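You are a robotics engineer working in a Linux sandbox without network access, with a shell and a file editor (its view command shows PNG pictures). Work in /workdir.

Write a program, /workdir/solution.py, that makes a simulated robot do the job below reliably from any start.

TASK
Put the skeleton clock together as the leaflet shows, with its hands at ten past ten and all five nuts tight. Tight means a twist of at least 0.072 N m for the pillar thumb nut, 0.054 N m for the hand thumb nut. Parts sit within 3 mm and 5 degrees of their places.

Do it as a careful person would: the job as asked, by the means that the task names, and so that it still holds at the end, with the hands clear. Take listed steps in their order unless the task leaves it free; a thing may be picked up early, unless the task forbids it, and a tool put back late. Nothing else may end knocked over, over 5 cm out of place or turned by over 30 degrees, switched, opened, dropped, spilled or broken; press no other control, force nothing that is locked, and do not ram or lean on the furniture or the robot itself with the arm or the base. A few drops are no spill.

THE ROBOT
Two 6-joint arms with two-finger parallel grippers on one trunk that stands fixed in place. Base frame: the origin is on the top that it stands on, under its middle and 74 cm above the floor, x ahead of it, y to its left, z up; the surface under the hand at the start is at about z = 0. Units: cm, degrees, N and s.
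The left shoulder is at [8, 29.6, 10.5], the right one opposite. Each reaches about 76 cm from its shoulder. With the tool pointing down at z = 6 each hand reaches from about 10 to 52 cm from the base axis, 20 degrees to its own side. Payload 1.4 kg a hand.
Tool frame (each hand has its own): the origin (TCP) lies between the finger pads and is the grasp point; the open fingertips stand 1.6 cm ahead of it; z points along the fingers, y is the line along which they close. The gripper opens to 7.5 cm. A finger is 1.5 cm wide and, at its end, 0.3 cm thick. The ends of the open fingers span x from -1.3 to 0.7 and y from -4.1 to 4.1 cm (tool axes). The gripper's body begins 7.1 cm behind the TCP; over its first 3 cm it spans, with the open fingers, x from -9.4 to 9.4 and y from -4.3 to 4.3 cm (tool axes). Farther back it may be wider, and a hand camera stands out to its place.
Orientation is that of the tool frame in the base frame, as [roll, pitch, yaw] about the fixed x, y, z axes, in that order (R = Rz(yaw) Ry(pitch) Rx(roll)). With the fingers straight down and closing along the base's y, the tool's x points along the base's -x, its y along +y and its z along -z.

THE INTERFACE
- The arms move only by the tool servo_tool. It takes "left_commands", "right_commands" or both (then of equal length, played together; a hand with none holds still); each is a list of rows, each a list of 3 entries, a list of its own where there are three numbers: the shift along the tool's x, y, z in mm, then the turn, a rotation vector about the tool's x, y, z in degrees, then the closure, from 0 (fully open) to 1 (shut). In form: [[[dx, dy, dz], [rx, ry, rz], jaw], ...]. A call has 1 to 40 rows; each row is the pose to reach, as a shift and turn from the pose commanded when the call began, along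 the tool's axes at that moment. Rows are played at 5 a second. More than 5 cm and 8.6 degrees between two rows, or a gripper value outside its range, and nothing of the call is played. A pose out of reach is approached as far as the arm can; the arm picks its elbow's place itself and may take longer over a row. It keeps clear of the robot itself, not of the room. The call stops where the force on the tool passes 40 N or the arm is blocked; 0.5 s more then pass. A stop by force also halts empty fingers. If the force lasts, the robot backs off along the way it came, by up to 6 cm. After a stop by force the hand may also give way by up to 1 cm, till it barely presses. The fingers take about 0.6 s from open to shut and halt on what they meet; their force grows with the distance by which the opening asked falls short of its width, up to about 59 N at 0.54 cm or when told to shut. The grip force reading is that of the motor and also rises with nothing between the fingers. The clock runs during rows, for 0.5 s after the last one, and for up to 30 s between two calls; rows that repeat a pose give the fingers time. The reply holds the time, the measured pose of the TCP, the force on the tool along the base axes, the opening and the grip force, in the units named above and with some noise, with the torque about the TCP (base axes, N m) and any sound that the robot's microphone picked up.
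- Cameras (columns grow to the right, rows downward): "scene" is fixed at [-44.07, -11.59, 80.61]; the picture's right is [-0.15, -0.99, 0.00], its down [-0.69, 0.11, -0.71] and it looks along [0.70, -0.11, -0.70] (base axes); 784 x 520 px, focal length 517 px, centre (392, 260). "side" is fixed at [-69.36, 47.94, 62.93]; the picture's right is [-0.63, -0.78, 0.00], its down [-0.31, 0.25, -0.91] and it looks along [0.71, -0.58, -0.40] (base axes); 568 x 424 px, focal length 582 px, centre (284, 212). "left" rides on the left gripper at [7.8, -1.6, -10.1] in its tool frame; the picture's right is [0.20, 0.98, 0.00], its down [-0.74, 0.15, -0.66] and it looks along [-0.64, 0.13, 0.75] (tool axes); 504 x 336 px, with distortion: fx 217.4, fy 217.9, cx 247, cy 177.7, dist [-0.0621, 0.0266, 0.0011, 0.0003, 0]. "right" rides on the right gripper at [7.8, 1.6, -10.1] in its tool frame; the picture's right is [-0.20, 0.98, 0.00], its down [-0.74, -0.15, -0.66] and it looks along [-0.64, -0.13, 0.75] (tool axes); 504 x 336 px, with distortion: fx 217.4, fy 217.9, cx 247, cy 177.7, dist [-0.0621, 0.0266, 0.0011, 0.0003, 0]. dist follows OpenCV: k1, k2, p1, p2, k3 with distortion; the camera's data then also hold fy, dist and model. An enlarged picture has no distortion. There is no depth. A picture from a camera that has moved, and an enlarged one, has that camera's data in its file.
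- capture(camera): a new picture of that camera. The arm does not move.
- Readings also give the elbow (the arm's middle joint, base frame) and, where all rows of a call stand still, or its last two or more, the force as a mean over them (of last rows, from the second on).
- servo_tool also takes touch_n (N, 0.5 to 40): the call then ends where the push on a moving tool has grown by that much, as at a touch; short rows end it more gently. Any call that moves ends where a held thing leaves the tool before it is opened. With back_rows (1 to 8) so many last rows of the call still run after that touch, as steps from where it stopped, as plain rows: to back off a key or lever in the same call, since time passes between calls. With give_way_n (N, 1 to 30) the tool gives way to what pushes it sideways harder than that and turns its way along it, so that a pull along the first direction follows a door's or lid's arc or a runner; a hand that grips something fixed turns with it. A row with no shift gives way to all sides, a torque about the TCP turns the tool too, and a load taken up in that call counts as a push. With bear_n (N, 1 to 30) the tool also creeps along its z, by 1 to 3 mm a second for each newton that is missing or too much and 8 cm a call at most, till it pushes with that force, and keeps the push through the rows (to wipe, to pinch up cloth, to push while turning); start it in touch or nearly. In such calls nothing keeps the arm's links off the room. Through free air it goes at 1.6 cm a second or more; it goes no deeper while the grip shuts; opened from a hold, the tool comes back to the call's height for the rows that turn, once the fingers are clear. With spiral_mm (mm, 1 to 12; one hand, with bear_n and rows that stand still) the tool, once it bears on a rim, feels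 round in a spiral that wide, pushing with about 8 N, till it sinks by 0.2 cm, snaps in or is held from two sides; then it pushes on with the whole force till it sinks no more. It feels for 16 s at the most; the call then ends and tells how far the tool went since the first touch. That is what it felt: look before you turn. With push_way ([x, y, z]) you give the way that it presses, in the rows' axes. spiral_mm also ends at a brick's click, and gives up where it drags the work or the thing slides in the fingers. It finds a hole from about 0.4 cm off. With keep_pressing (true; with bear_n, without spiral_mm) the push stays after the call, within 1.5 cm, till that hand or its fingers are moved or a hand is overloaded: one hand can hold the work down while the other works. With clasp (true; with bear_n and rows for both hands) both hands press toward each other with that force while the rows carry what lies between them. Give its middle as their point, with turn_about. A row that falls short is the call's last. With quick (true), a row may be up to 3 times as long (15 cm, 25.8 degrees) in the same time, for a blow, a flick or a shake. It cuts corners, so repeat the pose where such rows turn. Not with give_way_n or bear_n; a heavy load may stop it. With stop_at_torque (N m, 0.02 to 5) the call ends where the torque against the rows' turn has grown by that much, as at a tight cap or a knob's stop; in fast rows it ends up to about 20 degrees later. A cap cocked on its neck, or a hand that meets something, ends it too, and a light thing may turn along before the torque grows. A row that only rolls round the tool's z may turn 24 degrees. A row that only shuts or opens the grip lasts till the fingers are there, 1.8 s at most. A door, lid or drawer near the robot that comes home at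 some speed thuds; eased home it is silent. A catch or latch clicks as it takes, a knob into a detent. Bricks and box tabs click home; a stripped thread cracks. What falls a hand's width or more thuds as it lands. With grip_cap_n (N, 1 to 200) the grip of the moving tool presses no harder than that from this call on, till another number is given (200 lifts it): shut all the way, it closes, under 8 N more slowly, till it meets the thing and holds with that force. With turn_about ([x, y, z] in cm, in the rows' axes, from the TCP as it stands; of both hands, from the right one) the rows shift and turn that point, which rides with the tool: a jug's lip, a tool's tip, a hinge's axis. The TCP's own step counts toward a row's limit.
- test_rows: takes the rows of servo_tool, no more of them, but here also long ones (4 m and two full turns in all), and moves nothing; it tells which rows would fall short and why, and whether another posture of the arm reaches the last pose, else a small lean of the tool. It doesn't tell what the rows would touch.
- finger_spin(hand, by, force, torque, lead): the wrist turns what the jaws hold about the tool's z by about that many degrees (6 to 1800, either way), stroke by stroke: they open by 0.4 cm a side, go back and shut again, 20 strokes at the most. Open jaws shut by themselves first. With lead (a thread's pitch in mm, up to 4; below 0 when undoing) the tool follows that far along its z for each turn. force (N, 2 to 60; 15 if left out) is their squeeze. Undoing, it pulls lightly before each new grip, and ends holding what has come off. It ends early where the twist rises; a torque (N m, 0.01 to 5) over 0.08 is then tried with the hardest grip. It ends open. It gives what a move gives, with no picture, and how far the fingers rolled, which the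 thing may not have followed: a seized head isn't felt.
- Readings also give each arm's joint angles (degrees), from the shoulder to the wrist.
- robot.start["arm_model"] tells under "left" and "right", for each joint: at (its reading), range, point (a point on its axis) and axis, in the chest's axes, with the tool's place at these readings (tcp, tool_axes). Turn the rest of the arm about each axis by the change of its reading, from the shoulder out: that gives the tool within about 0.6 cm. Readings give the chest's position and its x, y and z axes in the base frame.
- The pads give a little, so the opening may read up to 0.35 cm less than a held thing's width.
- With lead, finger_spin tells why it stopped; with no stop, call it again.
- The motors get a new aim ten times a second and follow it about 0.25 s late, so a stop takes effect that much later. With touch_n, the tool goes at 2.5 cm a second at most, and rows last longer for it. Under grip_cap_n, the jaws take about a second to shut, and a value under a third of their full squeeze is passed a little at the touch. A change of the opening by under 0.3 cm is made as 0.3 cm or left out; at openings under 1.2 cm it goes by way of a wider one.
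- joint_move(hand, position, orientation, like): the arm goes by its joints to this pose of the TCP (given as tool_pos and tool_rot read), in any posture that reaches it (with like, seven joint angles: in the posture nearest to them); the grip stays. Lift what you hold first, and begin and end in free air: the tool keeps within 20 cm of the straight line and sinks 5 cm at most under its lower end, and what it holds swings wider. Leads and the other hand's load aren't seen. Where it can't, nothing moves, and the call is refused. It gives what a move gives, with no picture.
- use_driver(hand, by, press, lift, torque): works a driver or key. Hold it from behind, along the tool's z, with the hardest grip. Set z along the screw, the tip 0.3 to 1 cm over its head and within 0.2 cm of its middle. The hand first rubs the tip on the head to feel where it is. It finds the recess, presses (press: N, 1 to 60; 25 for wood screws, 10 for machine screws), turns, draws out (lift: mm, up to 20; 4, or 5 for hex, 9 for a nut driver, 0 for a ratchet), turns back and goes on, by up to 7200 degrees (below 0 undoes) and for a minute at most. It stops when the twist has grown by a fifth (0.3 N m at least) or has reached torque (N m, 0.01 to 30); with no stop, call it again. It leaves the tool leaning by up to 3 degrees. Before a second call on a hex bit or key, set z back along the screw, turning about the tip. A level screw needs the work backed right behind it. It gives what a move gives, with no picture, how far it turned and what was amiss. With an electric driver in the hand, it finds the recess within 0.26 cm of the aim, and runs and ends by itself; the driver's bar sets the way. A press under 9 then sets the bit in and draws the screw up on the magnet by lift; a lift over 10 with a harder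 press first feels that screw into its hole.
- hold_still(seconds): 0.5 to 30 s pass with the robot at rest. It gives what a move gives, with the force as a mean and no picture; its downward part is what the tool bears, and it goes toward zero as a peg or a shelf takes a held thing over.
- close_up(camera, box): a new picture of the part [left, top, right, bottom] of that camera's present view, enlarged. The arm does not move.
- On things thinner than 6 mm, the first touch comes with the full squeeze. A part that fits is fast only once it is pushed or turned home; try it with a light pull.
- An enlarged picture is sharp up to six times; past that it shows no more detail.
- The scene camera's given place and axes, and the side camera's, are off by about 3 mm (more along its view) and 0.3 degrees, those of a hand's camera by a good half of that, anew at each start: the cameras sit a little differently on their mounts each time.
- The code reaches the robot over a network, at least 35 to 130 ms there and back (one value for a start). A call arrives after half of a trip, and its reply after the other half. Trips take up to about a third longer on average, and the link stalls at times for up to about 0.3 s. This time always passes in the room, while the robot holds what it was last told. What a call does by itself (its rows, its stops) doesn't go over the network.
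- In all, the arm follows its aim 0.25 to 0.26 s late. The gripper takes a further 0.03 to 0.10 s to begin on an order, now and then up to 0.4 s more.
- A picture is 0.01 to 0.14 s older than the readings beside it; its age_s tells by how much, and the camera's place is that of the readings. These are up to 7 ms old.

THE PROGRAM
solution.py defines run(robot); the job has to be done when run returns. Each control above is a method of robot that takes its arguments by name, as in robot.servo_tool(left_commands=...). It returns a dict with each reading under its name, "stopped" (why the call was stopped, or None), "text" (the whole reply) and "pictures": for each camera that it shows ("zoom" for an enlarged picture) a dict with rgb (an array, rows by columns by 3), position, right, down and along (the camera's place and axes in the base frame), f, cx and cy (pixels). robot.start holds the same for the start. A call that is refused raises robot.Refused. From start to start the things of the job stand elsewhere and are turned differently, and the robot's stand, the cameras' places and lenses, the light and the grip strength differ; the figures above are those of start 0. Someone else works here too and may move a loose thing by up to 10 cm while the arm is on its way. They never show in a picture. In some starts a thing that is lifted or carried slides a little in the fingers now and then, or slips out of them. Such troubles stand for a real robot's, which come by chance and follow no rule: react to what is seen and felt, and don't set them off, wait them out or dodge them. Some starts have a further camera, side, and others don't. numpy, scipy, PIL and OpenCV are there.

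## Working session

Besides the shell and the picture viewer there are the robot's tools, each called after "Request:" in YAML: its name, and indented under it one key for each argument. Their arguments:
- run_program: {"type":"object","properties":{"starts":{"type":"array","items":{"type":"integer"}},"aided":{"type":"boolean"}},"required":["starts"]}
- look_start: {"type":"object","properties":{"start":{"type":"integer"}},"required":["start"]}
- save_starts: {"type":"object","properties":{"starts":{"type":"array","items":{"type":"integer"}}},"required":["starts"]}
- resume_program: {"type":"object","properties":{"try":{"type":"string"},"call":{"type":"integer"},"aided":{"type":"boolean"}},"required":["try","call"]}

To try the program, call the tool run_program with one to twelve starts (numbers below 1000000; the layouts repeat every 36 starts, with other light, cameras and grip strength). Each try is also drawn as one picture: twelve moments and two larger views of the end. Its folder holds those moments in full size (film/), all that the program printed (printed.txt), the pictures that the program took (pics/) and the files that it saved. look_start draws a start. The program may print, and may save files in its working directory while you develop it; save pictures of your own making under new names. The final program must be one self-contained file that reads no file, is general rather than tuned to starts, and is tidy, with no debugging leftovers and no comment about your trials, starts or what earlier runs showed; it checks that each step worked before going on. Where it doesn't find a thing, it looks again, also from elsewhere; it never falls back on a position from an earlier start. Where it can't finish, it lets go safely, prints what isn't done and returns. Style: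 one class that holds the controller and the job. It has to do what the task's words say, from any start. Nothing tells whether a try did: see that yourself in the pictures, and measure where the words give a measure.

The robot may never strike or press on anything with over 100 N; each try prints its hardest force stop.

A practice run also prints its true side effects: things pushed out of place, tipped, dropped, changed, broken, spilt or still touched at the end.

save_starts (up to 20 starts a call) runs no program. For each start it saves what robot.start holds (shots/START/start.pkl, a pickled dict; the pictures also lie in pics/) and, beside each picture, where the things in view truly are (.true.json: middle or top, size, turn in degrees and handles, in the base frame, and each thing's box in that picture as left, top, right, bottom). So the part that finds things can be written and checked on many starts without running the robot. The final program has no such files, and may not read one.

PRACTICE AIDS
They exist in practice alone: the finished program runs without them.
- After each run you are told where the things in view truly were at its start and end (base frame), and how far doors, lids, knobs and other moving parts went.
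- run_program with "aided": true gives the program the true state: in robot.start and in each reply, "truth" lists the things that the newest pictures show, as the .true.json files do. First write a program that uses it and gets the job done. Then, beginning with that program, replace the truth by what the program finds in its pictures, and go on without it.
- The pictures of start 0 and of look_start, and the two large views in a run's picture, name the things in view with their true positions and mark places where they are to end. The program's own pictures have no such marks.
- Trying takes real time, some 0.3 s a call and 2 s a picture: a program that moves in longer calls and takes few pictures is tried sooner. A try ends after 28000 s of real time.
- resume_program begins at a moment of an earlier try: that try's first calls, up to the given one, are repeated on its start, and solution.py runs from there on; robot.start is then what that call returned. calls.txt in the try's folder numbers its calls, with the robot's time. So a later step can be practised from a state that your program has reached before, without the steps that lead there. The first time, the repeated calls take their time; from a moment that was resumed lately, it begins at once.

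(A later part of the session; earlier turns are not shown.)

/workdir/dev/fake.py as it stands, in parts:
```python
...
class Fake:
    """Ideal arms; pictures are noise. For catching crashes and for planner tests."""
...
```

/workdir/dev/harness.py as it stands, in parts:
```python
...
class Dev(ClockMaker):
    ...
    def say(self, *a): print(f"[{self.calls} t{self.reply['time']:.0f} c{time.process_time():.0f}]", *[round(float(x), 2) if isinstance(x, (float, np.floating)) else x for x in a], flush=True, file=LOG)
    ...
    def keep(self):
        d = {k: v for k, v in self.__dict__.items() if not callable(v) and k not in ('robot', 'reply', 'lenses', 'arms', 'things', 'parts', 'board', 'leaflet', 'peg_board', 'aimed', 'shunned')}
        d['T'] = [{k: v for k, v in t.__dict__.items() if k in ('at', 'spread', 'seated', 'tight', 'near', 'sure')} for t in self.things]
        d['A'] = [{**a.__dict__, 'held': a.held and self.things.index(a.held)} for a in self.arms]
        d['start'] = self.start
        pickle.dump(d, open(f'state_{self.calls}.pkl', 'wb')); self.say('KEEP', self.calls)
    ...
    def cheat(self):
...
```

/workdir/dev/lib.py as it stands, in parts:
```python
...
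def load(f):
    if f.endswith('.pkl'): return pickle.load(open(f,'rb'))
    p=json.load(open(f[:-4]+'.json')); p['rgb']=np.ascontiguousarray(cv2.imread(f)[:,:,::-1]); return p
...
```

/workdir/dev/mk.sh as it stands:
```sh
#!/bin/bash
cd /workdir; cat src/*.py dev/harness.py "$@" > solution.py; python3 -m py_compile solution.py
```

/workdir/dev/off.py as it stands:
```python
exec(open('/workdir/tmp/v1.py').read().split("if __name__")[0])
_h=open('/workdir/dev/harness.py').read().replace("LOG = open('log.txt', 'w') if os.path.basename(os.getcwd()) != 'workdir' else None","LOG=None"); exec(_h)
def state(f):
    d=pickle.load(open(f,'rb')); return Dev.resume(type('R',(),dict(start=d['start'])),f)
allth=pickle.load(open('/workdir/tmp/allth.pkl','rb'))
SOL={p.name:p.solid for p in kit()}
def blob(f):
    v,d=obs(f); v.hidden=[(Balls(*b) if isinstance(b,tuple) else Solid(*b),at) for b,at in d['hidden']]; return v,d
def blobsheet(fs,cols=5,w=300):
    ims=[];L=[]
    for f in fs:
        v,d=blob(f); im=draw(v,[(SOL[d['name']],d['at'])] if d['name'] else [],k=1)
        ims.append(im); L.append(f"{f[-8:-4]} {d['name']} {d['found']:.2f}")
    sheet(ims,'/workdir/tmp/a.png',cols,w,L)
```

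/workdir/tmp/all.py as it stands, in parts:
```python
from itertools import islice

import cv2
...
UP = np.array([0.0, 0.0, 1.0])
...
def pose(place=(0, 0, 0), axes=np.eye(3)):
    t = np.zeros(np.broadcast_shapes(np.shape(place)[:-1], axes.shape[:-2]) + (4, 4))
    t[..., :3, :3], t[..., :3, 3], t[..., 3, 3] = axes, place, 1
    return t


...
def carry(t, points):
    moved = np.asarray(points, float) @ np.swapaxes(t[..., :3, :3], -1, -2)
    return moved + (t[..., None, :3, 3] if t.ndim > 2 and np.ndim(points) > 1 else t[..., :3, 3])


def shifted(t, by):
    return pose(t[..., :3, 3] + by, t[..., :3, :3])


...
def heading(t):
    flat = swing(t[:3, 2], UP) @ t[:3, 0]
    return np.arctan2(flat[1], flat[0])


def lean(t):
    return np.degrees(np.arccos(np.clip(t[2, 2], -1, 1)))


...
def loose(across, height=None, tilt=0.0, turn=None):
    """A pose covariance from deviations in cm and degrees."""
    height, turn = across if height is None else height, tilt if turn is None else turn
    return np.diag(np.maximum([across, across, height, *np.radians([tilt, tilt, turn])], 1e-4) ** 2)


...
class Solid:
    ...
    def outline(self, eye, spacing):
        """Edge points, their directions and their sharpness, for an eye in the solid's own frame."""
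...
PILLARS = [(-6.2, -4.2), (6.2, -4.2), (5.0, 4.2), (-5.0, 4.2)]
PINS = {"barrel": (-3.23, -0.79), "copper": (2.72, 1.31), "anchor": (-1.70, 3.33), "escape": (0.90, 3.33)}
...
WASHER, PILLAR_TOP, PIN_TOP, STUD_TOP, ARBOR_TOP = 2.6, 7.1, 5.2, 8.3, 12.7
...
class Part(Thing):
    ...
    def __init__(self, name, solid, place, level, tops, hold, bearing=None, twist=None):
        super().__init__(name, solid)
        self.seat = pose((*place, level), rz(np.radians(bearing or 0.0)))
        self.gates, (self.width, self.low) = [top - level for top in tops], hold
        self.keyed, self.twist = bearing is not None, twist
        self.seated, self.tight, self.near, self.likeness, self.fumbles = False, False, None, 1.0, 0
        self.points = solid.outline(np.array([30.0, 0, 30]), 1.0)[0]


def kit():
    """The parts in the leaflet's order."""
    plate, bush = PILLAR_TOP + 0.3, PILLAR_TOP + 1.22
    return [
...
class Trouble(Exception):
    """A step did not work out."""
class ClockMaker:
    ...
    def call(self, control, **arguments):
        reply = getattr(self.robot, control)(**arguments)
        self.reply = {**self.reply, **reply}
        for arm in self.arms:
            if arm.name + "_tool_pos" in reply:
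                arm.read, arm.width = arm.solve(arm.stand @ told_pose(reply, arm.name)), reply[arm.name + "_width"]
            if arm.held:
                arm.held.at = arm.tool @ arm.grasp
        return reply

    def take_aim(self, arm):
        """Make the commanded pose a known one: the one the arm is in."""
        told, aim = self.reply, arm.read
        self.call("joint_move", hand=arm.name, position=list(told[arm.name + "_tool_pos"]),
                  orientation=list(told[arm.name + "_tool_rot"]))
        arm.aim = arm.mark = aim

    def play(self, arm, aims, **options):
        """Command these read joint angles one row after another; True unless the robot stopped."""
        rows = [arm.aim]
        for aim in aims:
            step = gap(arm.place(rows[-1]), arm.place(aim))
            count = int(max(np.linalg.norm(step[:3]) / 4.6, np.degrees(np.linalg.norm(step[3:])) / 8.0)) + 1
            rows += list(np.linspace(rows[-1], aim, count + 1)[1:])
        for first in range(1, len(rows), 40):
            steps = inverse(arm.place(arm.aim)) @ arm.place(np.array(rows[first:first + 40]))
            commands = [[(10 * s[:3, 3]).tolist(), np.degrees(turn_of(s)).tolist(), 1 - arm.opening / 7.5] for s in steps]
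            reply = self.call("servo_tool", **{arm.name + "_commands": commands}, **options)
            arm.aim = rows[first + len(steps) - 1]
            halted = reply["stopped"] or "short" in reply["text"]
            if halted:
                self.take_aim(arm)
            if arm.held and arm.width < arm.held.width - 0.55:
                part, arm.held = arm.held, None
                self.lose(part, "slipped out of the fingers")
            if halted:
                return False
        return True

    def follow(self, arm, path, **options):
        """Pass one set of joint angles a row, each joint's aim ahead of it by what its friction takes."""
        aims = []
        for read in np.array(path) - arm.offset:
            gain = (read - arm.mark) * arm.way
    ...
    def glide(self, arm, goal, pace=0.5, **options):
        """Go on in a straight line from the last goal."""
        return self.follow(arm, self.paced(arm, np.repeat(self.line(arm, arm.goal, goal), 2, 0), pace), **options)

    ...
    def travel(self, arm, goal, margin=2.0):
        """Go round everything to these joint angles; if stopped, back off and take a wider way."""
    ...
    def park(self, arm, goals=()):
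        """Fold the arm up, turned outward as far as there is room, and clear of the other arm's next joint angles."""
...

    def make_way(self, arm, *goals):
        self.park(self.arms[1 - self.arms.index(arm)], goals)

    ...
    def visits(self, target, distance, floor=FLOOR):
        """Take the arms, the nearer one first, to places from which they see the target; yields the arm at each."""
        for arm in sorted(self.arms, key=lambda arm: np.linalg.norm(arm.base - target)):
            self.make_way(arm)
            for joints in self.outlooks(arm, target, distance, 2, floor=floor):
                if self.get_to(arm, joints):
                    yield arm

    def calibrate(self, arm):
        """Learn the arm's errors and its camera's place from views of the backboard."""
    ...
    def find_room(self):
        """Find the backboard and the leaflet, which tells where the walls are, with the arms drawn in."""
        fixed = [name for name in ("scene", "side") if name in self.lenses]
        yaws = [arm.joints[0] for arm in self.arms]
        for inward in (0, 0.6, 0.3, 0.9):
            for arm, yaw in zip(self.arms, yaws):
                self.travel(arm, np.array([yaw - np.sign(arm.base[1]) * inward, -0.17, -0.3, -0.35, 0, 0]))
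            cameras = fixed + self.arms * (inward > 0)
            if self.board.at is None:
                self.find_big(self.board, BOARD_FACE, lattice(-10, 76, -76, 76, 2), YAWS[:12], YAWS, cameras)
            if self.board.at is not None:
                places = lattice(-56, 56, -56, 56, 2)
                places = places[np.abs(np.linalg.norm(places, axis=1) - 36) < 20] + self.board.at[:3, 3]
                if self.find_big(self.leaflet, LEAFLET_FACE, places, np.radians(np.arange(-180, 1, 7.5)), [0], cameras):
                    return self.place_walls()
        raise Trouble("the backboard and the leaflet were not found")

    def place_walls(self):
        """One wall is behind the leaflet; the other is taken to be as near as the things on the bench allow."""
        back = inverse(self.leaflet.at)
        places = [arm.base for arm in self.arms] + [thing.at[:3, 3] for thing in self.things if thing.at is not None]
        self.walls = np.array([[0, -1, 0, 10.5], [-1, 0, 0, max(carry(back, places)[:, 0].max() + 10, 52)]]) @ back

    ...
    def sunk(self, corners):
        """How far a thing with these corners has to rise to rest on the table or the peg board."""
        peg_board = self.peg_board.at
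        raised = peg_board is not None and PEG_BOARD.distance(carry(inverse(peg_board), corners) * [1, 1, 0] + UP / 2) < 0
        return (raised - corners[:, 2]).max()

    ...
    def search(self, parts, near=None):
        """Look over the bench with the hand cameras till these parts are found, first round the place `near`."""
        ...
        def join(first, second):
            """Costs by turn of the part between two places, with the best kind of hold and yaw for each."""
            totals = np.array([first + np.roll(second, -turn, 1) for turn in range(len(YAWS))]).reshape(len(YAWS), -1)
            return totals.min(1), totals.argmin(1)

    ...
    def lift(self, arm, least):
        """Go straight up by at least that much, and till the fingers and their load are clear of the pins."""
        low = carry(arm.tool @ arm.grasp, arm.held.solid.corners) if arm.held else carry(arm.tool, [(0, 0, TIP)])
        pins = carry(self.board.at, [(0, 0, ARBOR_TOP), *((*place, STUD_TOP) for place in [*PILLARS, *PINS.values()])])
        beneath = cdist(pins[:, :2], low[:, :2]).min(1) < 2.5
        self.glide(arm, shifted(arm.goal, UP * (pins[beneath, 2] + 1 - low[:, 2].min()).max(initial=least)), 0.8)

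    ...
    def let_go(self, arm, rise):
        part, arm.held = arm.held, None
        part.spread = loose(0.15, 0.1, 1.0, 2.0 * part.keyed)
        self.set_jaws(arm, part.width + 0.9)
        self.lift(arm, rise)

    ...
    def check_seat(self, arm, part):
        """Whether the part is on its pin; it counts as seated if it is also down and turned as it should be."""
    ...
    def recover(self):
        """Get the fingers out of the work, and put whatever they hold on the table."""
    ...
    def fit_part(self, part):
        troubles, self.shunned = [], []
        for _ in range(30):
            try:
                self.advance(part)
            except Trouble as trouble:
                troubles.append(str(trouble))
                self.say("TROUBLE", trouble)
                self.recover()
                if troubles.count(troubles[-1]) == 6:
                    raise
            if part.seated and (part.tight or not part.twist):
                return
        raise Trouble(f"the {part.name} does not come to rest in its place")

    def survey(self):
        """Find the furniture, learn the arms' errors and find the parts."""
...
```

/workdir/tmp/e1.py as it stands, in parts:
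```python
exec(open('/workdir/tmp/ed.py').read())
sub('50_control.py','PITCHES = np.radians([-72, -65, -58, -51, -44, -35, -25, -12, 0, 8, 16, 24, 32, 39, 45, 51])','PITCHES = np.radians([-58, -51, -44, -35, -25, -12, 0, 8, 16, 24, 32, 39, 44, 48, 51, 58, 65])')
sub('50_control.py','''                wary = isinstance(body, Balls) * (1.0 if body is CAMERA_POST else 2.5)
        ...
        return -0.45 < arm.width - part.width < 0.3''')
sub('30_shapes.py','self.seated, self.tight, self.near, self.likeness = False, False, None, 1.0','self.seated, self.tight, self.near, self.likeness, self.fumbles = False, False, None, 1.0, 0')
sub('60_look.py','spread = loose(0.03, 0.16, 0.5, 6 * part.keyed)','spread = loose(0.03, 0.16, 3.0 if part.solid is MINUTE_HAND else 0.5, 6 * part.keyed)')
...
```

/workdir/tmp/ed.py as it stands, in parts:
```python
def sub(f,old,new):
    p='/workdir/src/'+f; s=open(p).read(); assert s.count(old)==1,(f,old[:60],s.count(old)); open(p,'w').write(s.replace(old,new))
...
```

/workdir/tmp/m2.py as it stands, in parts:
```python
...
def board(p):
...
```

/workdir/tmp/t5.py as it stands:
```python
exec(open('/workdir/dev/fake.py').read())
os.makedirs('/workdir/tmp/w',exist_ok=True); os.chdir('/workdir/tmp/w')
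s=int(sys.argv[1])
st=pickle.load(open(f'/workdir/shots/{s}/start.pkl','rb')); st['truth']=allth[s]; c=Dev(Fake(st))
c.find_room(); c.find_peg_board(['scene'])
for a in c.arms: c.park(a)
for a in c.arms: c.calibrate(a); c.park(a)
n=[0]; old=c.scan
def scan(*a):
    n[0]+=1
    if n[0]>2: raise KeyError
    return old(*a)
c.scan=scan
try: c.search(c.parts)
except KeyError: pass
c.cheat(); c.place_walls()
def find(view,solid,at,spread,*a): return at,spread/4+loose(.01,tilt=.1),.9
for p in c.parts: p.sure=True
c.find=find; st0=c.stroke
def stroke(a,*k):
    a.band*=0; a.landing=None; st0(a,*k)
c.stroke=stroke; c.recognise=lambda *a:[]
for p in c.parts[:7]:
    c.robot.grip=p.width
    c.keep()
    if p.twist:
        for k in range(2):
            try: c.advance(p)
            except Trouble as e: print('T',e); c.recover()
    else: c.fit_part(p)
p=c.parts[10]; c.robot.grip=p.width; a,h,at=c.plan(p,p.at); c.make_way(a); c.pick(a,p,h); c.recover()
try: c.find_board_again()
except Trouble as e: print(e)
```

```bash
cd /workdir; sleep 200; cat tmp/l2_0.txt tmp/l2_1.txt
```

```text
6 cannon pinion [50.4  8.4 -0. ] [15, 32, 97]
   0 20 round l hold 120 world 23->23 [15.  7.] | plan r hold 58 world 39->44 [ 21. -39.] | plan r hold 16 world 4->16 seat
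   45 23 round l hold 100 world 3->3 [15. -1.] | plan l hold 51 world 46->37 [15. 18.] | plan r hold 32 world 24->32 seat
   180 13 plan l hold 51 world 46->37 [15. 18.] | plan r hold 32 world 24->32 seat
   315 20 round l hold 120 world 23->23 [15.  7.] | plan r hold 58 world 39->44 [ 21. -39.] | plan r hold 16 world 4->16 seat
5 escape wheel [53.5 27.4 -0. ] [15, 32, 73, 130]
   0 37 round l hold 90 world 17->17 [12.  8.] | plan l hold 51 world 22->46 [15. -3.] | plan r hold 16 world 21->16 seat
   45 12 plan l hold 65 world 29->60 [48. -9.] | plan r hold 16 world 15->16 seat
   180 14 plan l hold 25 world 48->25 [24.  9.] | plan r hold 16 world 16->16 seat
   315 34 round l hold 90 world 17->17 [12.  8.] | plan l hold 51 world 22->46 [15. -3.] | plan r hold 16 world 21->16 seat
4 pillar nut 1 [38.2  1.   0. ] [15, 32, 90, 180]
   0 28 round l hold 90 world 0->0 [21. 42.] | plan l hold 58 world 32->44 [45.  9.] | plan l hold 24 world 10->24 seat
   45 6 plan l hold 58 world 32->44 [45.  9.] | plan l hold 24 world 10->24 seat
35 cannon pinion [20.4 36.4 -0. ] [15, 32, 97]
   0 13 plan l hold 65 world 32->51 [48. 30.] | plan l hold 24 world 10->24 seat
   45 13 plan l hold 65 world 32->51 [48. 30.] | plan l hold 24 world 10->24 seat
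   180 21 round l hold 110 world 13->13 [34. 39.] | plan l hold 51 world 46->37 [21. 39.] | plan l hold 16 world 30->16 seat
   315 22 round l hold 100 world 3->3 [12. 13.] | plan l hold 65 world 32->51 [48. 30.] | plan l hold 24 world 10->24 seat
19 escape wheel [27.1 45.4 -0. ] [15, 32, 73, 130]
   0 11 plan l hold 51 world 22->46 [48. 42.] | plan l hold 16 world 11->16 seat
   45 7 plan l hold 58 world 15->53 [48. 42.] | plan l hold 16 world 11->16 seat
   180 8 plan l hold 39 world 34->39 [48. 42.] | plan l hold 16 world 16->16 seat
   315 2 plan l hold 32 world 41->32 seat
4 hand nut [ 40. -20.   0.] [15, 32, 90, 180]
   0 35 round r hold 90 world 0->0 [ 12. -12.] | plan l hold 51 world 39->36 [15. 15.] | plan r hold 16 world 31->16 seat
   45 31 round r hold 90 world 0->0 [ 12. -12.] | plan l hold 51 world 39->36 [15. 15.] | plan r hold 16 world 31->16 seat
   180 16 plan r hold 51 world 39->36 [ 27. -27.] | plan l hold 24 world 39->24 seat
   315 14 plan r hold 65 world 25->44 [45. 12.] | plan l hold 16 world 5->16 seat
```

```bash
cd /workdir; cat tmp/l2_0.txt | tail -3; cat tmp/ed.py; cp -r src tmp/src_040; cat > tmp/e40.py <<'EOF'
exec(open('/workdir/tmp/ed.py').read())
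sub('10_geom','from itertools import islice\n','from contextlib import suppress\nfrom itertools import islice\n')
sub('50_control','''        reply = getattr(self.robot, control)(**arguments)
''','''        try:
            reply = getattr(self.robot, control)(**arguments)
        except self.robot.Refused as refusal:
            raise Trouble(f"a call was refused ({refusal})") from None
''')
sub('50_control','''        told, aim = self.reply, arm.read
        self.call("joint_move", hand=arm.name, position=list(told[arm.name + "_tool_pos"]),
                  orientation=list(told[arm.name + "_tool_rot"]))
        arm.aim = arm.mark = aim
''','''        arm.aim = arm.mark = arm.read
        with suppress(Trouble):
            self.call("joint_move", hand=arm.name, position=list(self.reply[arm.name + "_tool_pos"]),
                      orientation=list(self.reply[arm.name + "_tool_rot"]))
''')
sub('65_search','''                self.travel(arm, np.array([yaw - np.sign(arm.base[1]) * inward, -0.17, -0.3, -0.35, 0, 0]))
''','''                with suppress(Trouble):
                    self.travel(arm, np.array([yaw - np.sign(arm.base[1]) * inward, -0.17, -0.3, -0.35, 0, 0]))
''')
sub('80_job','''        for arm in self.arms:
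            self.park(arm)
        for arm in self.arms:
            self.calibrate(arm)
            self.park(arm)
        self.search(self.parts)
''','''        for arm in self.arms:
            self.park_both()
            self.calibrate(arm)
        self.park_both()
        self.search(self.parts)

    def inspect(self):
        """See that tightening the last nut has left the hands at their time."""
        for part in self.parts[-3:-1]:
            if not any(self.check_seat(arm, part) for arm in islice(self.visits(part.at[:3, 3], 18), 3)):
                part.seated = False

    def withdraw(self):
        """Leave nothing in the fingers, and fold the arms up clear of the work."""
        with suppress(Trouble):
            self.recover()
        for arm in self.arms:
            if arm.held:
                with suppress(Trouble):
                    self.glide(arm, shifted(arm.tool, UP * self.sunk(carry(arm.held.at, arm.held.solid.corners))), touch_n=15)
                    self.let_go(arm, 6)
        self.park_both()

    def work(self):
        try:
            self.survey()
            for part in self.parts:
                self.fit_part(part)
            self.inspect()
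        except Trouble as trouble:
            print(f"Stopped: {trouble}.")
        finally:
            self.withdraw()
        left = [part.name for part in self.parts if not part.done]
        print(f"Not done: {', '.join(left)}." if left else "The clock is put together, with its nuts tight.")


def run(robot):
    ClockMaker(robot).work()
''')
sub('80_job','''            if part.seated and (part.tight or not part.twist):
''','''            if part.done:
''')
sub('30_shapes','''        self.points = solid.outline(np.array([30.0, 0, 30]), 1.0)[0]
''','''        self.points = solid.outline(np.array([30.0, 0, 30]), 1.0)[0]

    @property
    def done(self):
        return self.seated and (self.tight or not self.twist)
''')
sub('50_control','''    def make_way(self, arm, *goals):
''','''    def park_both(self):
        for arm in self.arms:
            with suppress(Trouble):
                self.park(arm)

    def make_way(self, arm, *goals):
''')
sub('80_job','''        pins = carry(self.board.at, [(0, 0, ARBOR_TOP), *((*place, STUD_TOP) for place in [*PILLARS, *PINS.values()])])
''','''        pins = carry(self.board.at, [(0, 0, ARBOR_TOP), *((*place, STUD_TOP) for place in [*PILLARS, *PINS.values()])])
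''')
sub('80_job','''        with suppress(Trouble):
            self.recover()
        for arm in self.arms:
            if arm.held:''','''        if self.board.at is not None:
            with suppress(Trouble):
                self.recover()
        for arm in self.arms:
            if arm.held:''')
EOF
python3 tmp/e40.py; cat > dev/p6.py <<'EOF'
class Full(Dev):
    limit=4300
    def fit_part(self,p):
        if p is self.parts[0]:
            self.keep()
            for q in self.parts: self.say(q.name,None if q.at is None else (carry(q.at,q.solid.middle),round(lean(q.at)),round(np.degrees(heading(q.at)))))
            print('missing',[q.name for q in self.parts if q.at is None])
        super().fit_part(p); self.keep()
@guard
def run(robot):
    Full(robot).work()
EOF
cat dev/fake.py; timeout 550 python3 tmp/t5.py 2 2>&1 | tail -12; rm -f tmp/w/state_*
```

```text
   45 6 plan l hold 58 world 32->44 [45.  9.] | plan l hold 24 world 10->24 seat
   180 33 round l hold 90 world 0->0 [39. 30.] | plan l hold 44 world 46->36 [21. 24.] | plan l hold 16 world 24->16 seat
   315 8 plan r hold 58 world 32->44 [45.  9.] | plan l hold 16 world 4->16 seat
def sub(f,old,new):
    p='/workdir/src/'+f; s=open(p).read(); assert s.count(old)==1,(f,old[:60],s.count(old)); open(p,'w').write(s.replace(old,new))
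def swap(f,name,new):
    import re
    p='/workdir/src/'+f; s=open(p).read()
    m=re.search(r'^    def '+name+r'\(.*?(?=^    def |^    # -----|\Z)',s,re.S|re.M); assert m,(f,name)
    tail='\n' if m.end()<len(s) else ''
    open(p,'w').write(s[:m.start()]+(new.strip('\n')+'\n'+tail if new else '')+s[m.end():])
exec(open('/workdir/dev/off.py').read())
class Fake:
    """Ideal arms; pictures are noise. For catching crashes and for planner tests."""
    class Refused(Exception): pass
    def __init__(self,start):
        self.start=start; self.t=0; self.T={n:told_pose(start,n) for n in('left','right')}; self.w={n:7.5 for n in self.T}; self.mount={n:Arm(n,start).mount for n in self.T}; self.grip=0; self.rgb=None
    def reply(self,**k):
        r=dict(stopped=None,text='',time=self.t,**k)
        for n,T in self.T.items(): r.update({n+'_tool_pos':T[:3,3].copy(),n+'_tool_rot':Rotation.from_matrix(T[:3,:3]).as_euler('xyz',degrees=True),n+'_width':self.w[n],n+'_finger_force':0,n+'_ft_force':np.zeros(3),n+'_moment':np.zeros(3)})
        return r
    def joint_move(self,**k): return self.reply()
    def servo_tool(self,**k):
        for n in self.T:
            if n+'_commands' in k:
                rows=k[n+'_commands']; d,r,j=rows[-1]; self.T[n]=self.T[n]@pose(np.array(d)/10,spin(np.radians(r))); self.w[n]=7.5*(1-j) if j<1 else self.grip; self.t+=.2*len(rows)+.5
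        return self.reply()
    def close_up(self,camera,box):
        p=dict(self.start['pictures'][camera]); h,w=p['rgb'].shape[:2]; k=w/(box[2]-box[0]); self.t+=.8
        p['rgb']=cv2.warpAffine(p['rgb'],np.array([[k,0,-k*box[0]],[0,k,-k*box[1]]]),(w,h)); p['f']*=k; p['cx']=(p['cx']-box[0])*k; p['cy']=(p['cy']-box[1])*k
        if camera in self.T: F=self.T[camera]@self.mount[camera]; p.update(position=F[:3,3],right=F[:3,0],down=F[:3,1],along=F[:3,2])
        return self.reply(pictures=dict(zoom=p))
[521 t988 c53] pick miss [0. 0. 0.]
[523 t992 c53]   see minute wheel [0.9 0. ] [0. 0. 0. 0. 0. 0.]
[523 t992 c53] pick miss [0. 0. 0.]
[525 t995 c53]   see minute wheel [0.9  0.01] [0. 0. 0. 0. 0. 0.]
[525 t995 c53] down miss [ 0.  0. -0.]
[527 t997 c53] width 1.2 0
[529 t1000 c53]   see held [0.9 1. ] [0. 0. 0. 0. 0. 0.]
[532 t1005 c53]   see held [0.9 1. ] [0. 0. 0. 0. 0. 0.]
[534 t1009 c53]   see held [0.9 1. ] [0. 0. 0. 0. 0. 0.]
[535 t1012 c53] set down [-0.  -0.  -0.5]
[538 t1016 c53]   see minute wheel [0.9 0. ] [0. 0. 0. 0. 0. 0.]
[544 t1029 c53]   see backboard 0.9 [0. 0. 0. 0. 0. 0.]Traceback (most recent call last):
  File "/workdir/tmp/e40.py", line 2, in <module>
    sub('10_geom','from itertools import islice\n','from contextlib import suppress\nfrom itertools import islice\n')
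    ~~~^^^^^^^^^^^^^^^^^^^^^^^^^^^^^^^^^^^^^^^^^^^^^^^^^^^^^^^^^^^^^^^^^^^^^^^^^^^^^^^^^^^^^^^^^^^^^^^^^^^^^^^^^^^^^^
  File "<string>", line 2, in sub
FileNotFoundError: [Errno 2] No such file or directory: '/workdir/src/10_geom'
```

```bash
cd /workdir; sed -i -E "s/sub\('([0-9]+_[a-z]+)',/sub('\1.py',/" tmp/e40.py; python3 tmp/e40.py && cat > tmp/t6.py <<'EOF'
exec(open('/workdir/dev/fake.py').read())
os.makedirs('/workdir/tmp/w',exist_ok=True); os.chdir('/workdir/tmp/w')
s=int(sys.argv[1])
st=pickle.load(open(f'/workdir/shots/{s}/start.pkl','rb')); st['truth']=allth[s]; c=Dev(Fake(st))
def survey():
    for a in c.arms: c.take_aim(a)
    c.cheat(); c.place_walls(); c.park_both()
    for p in c.parts: p.sure=True
    for p in c.parts[:-1]: p.at=c.board.at@p.seat; p.spread=loose(.1); p.seated=p.tight=True
    c.parts[-1].at=pose((30,-10,0)); c.parts[-1].spread=loose(.1); c.parts[-1].tight=True; c.robot.grip=1.3
c.survey=survey
def find(view,solid,at,spread,*a): return at,spread/4+loose(.01,tilt=.1),.9
c.find=find; st0=c.stroke
def stroke(a,*k):
    a.band*=0; a.landing=None; st0(a,*k)
c.stroke=stroke; c.recognise=lambda *a:[]
fp=c.fit_part
c.fit_part=lambda p: None if p.done else fp(p)
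c.work()
EOF
timeout 550 python3 tmp/t6.py 2 2>&1 | tail -12; rm -f tmp/w/state_*
```

```text
[20 t35 c9] TROUBLE the hand nut cannot be reached
[26 t43 c9]   see hand nut [0.9 0. ] [0. 0. 0. 0. 0. 0.]
[28 t46 c9]   see hand nut [0.9 0. ] [0. 0. 0. 0. 0. 0.]
[28 t46 c12] TROUBLE the hand nut cannot be reached
[35 t56 c12]   see hand nut [0.9 0. ] [0. 0. 0. 0. 0. 0.]
[37 t61 c12]   see hand nut [0.9 0. ] [0. 0. 0. 0. 0. 0.]
[37 t61 c15] TROUBLE the hand nut cannot be reached
[43 t71 c15]   see hand nut [0.9 0. ] [0. 0. 0. 0. 0. 0.]
[45 t76 c15]   see hand nut [0.9 0. ] [0. 0. 0. 0. 0. 0.]
[45 t76 c18] TROUBLE the hand nut cannot be reached
Stopped: the hand nut cannot be reached.
Not done: hand nut.
```

```bash
cd /workdir; sed -i 's/c.parts\[-1\].at=pose((30,-10,0))/c.parts[-1].at=pose(c.free_spots(c.parts[-1])[0])/' tmp/t6.py; timeout 550 python3 tmp/t6.py 2 2>&1 | tail -8; rm -f tmp/w/state_*; dev/mk.sh dev/p6.py; ls STOP 2>/dev/null; df -h /workdir | tail -1; du -sh runs
```

```text
[32 t50 c4] RESULT hand nut [ 0.    0.    0.53  0.   -0.    0.  ]
[34 t54 c4]   see board 0.9 [0. 0. 0. 0. 0. 0.]
[35 t54 c4]   see seated [0.9 0. ] [0. 0. 0. 0. 0. 0.]
[35 t54 c4] RESULT hour hand [ 0.  0.  0. -0. -0. -0.]
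[37 t58 c4]   see board 0.9 [0. 0. 0. 0. 0. 0.]
[38 t59 c4]   see seated [0.9 0. ] [0. 0. 0. 0. 0. 0.]
[38 t59 c4] RESULT minute hand [-0.  0.  0. -0.  0.  0.]
The clock is put together, with its nuts tight.
/dev/vda        252G   11G   71G  13% /
8.3G	runs
```

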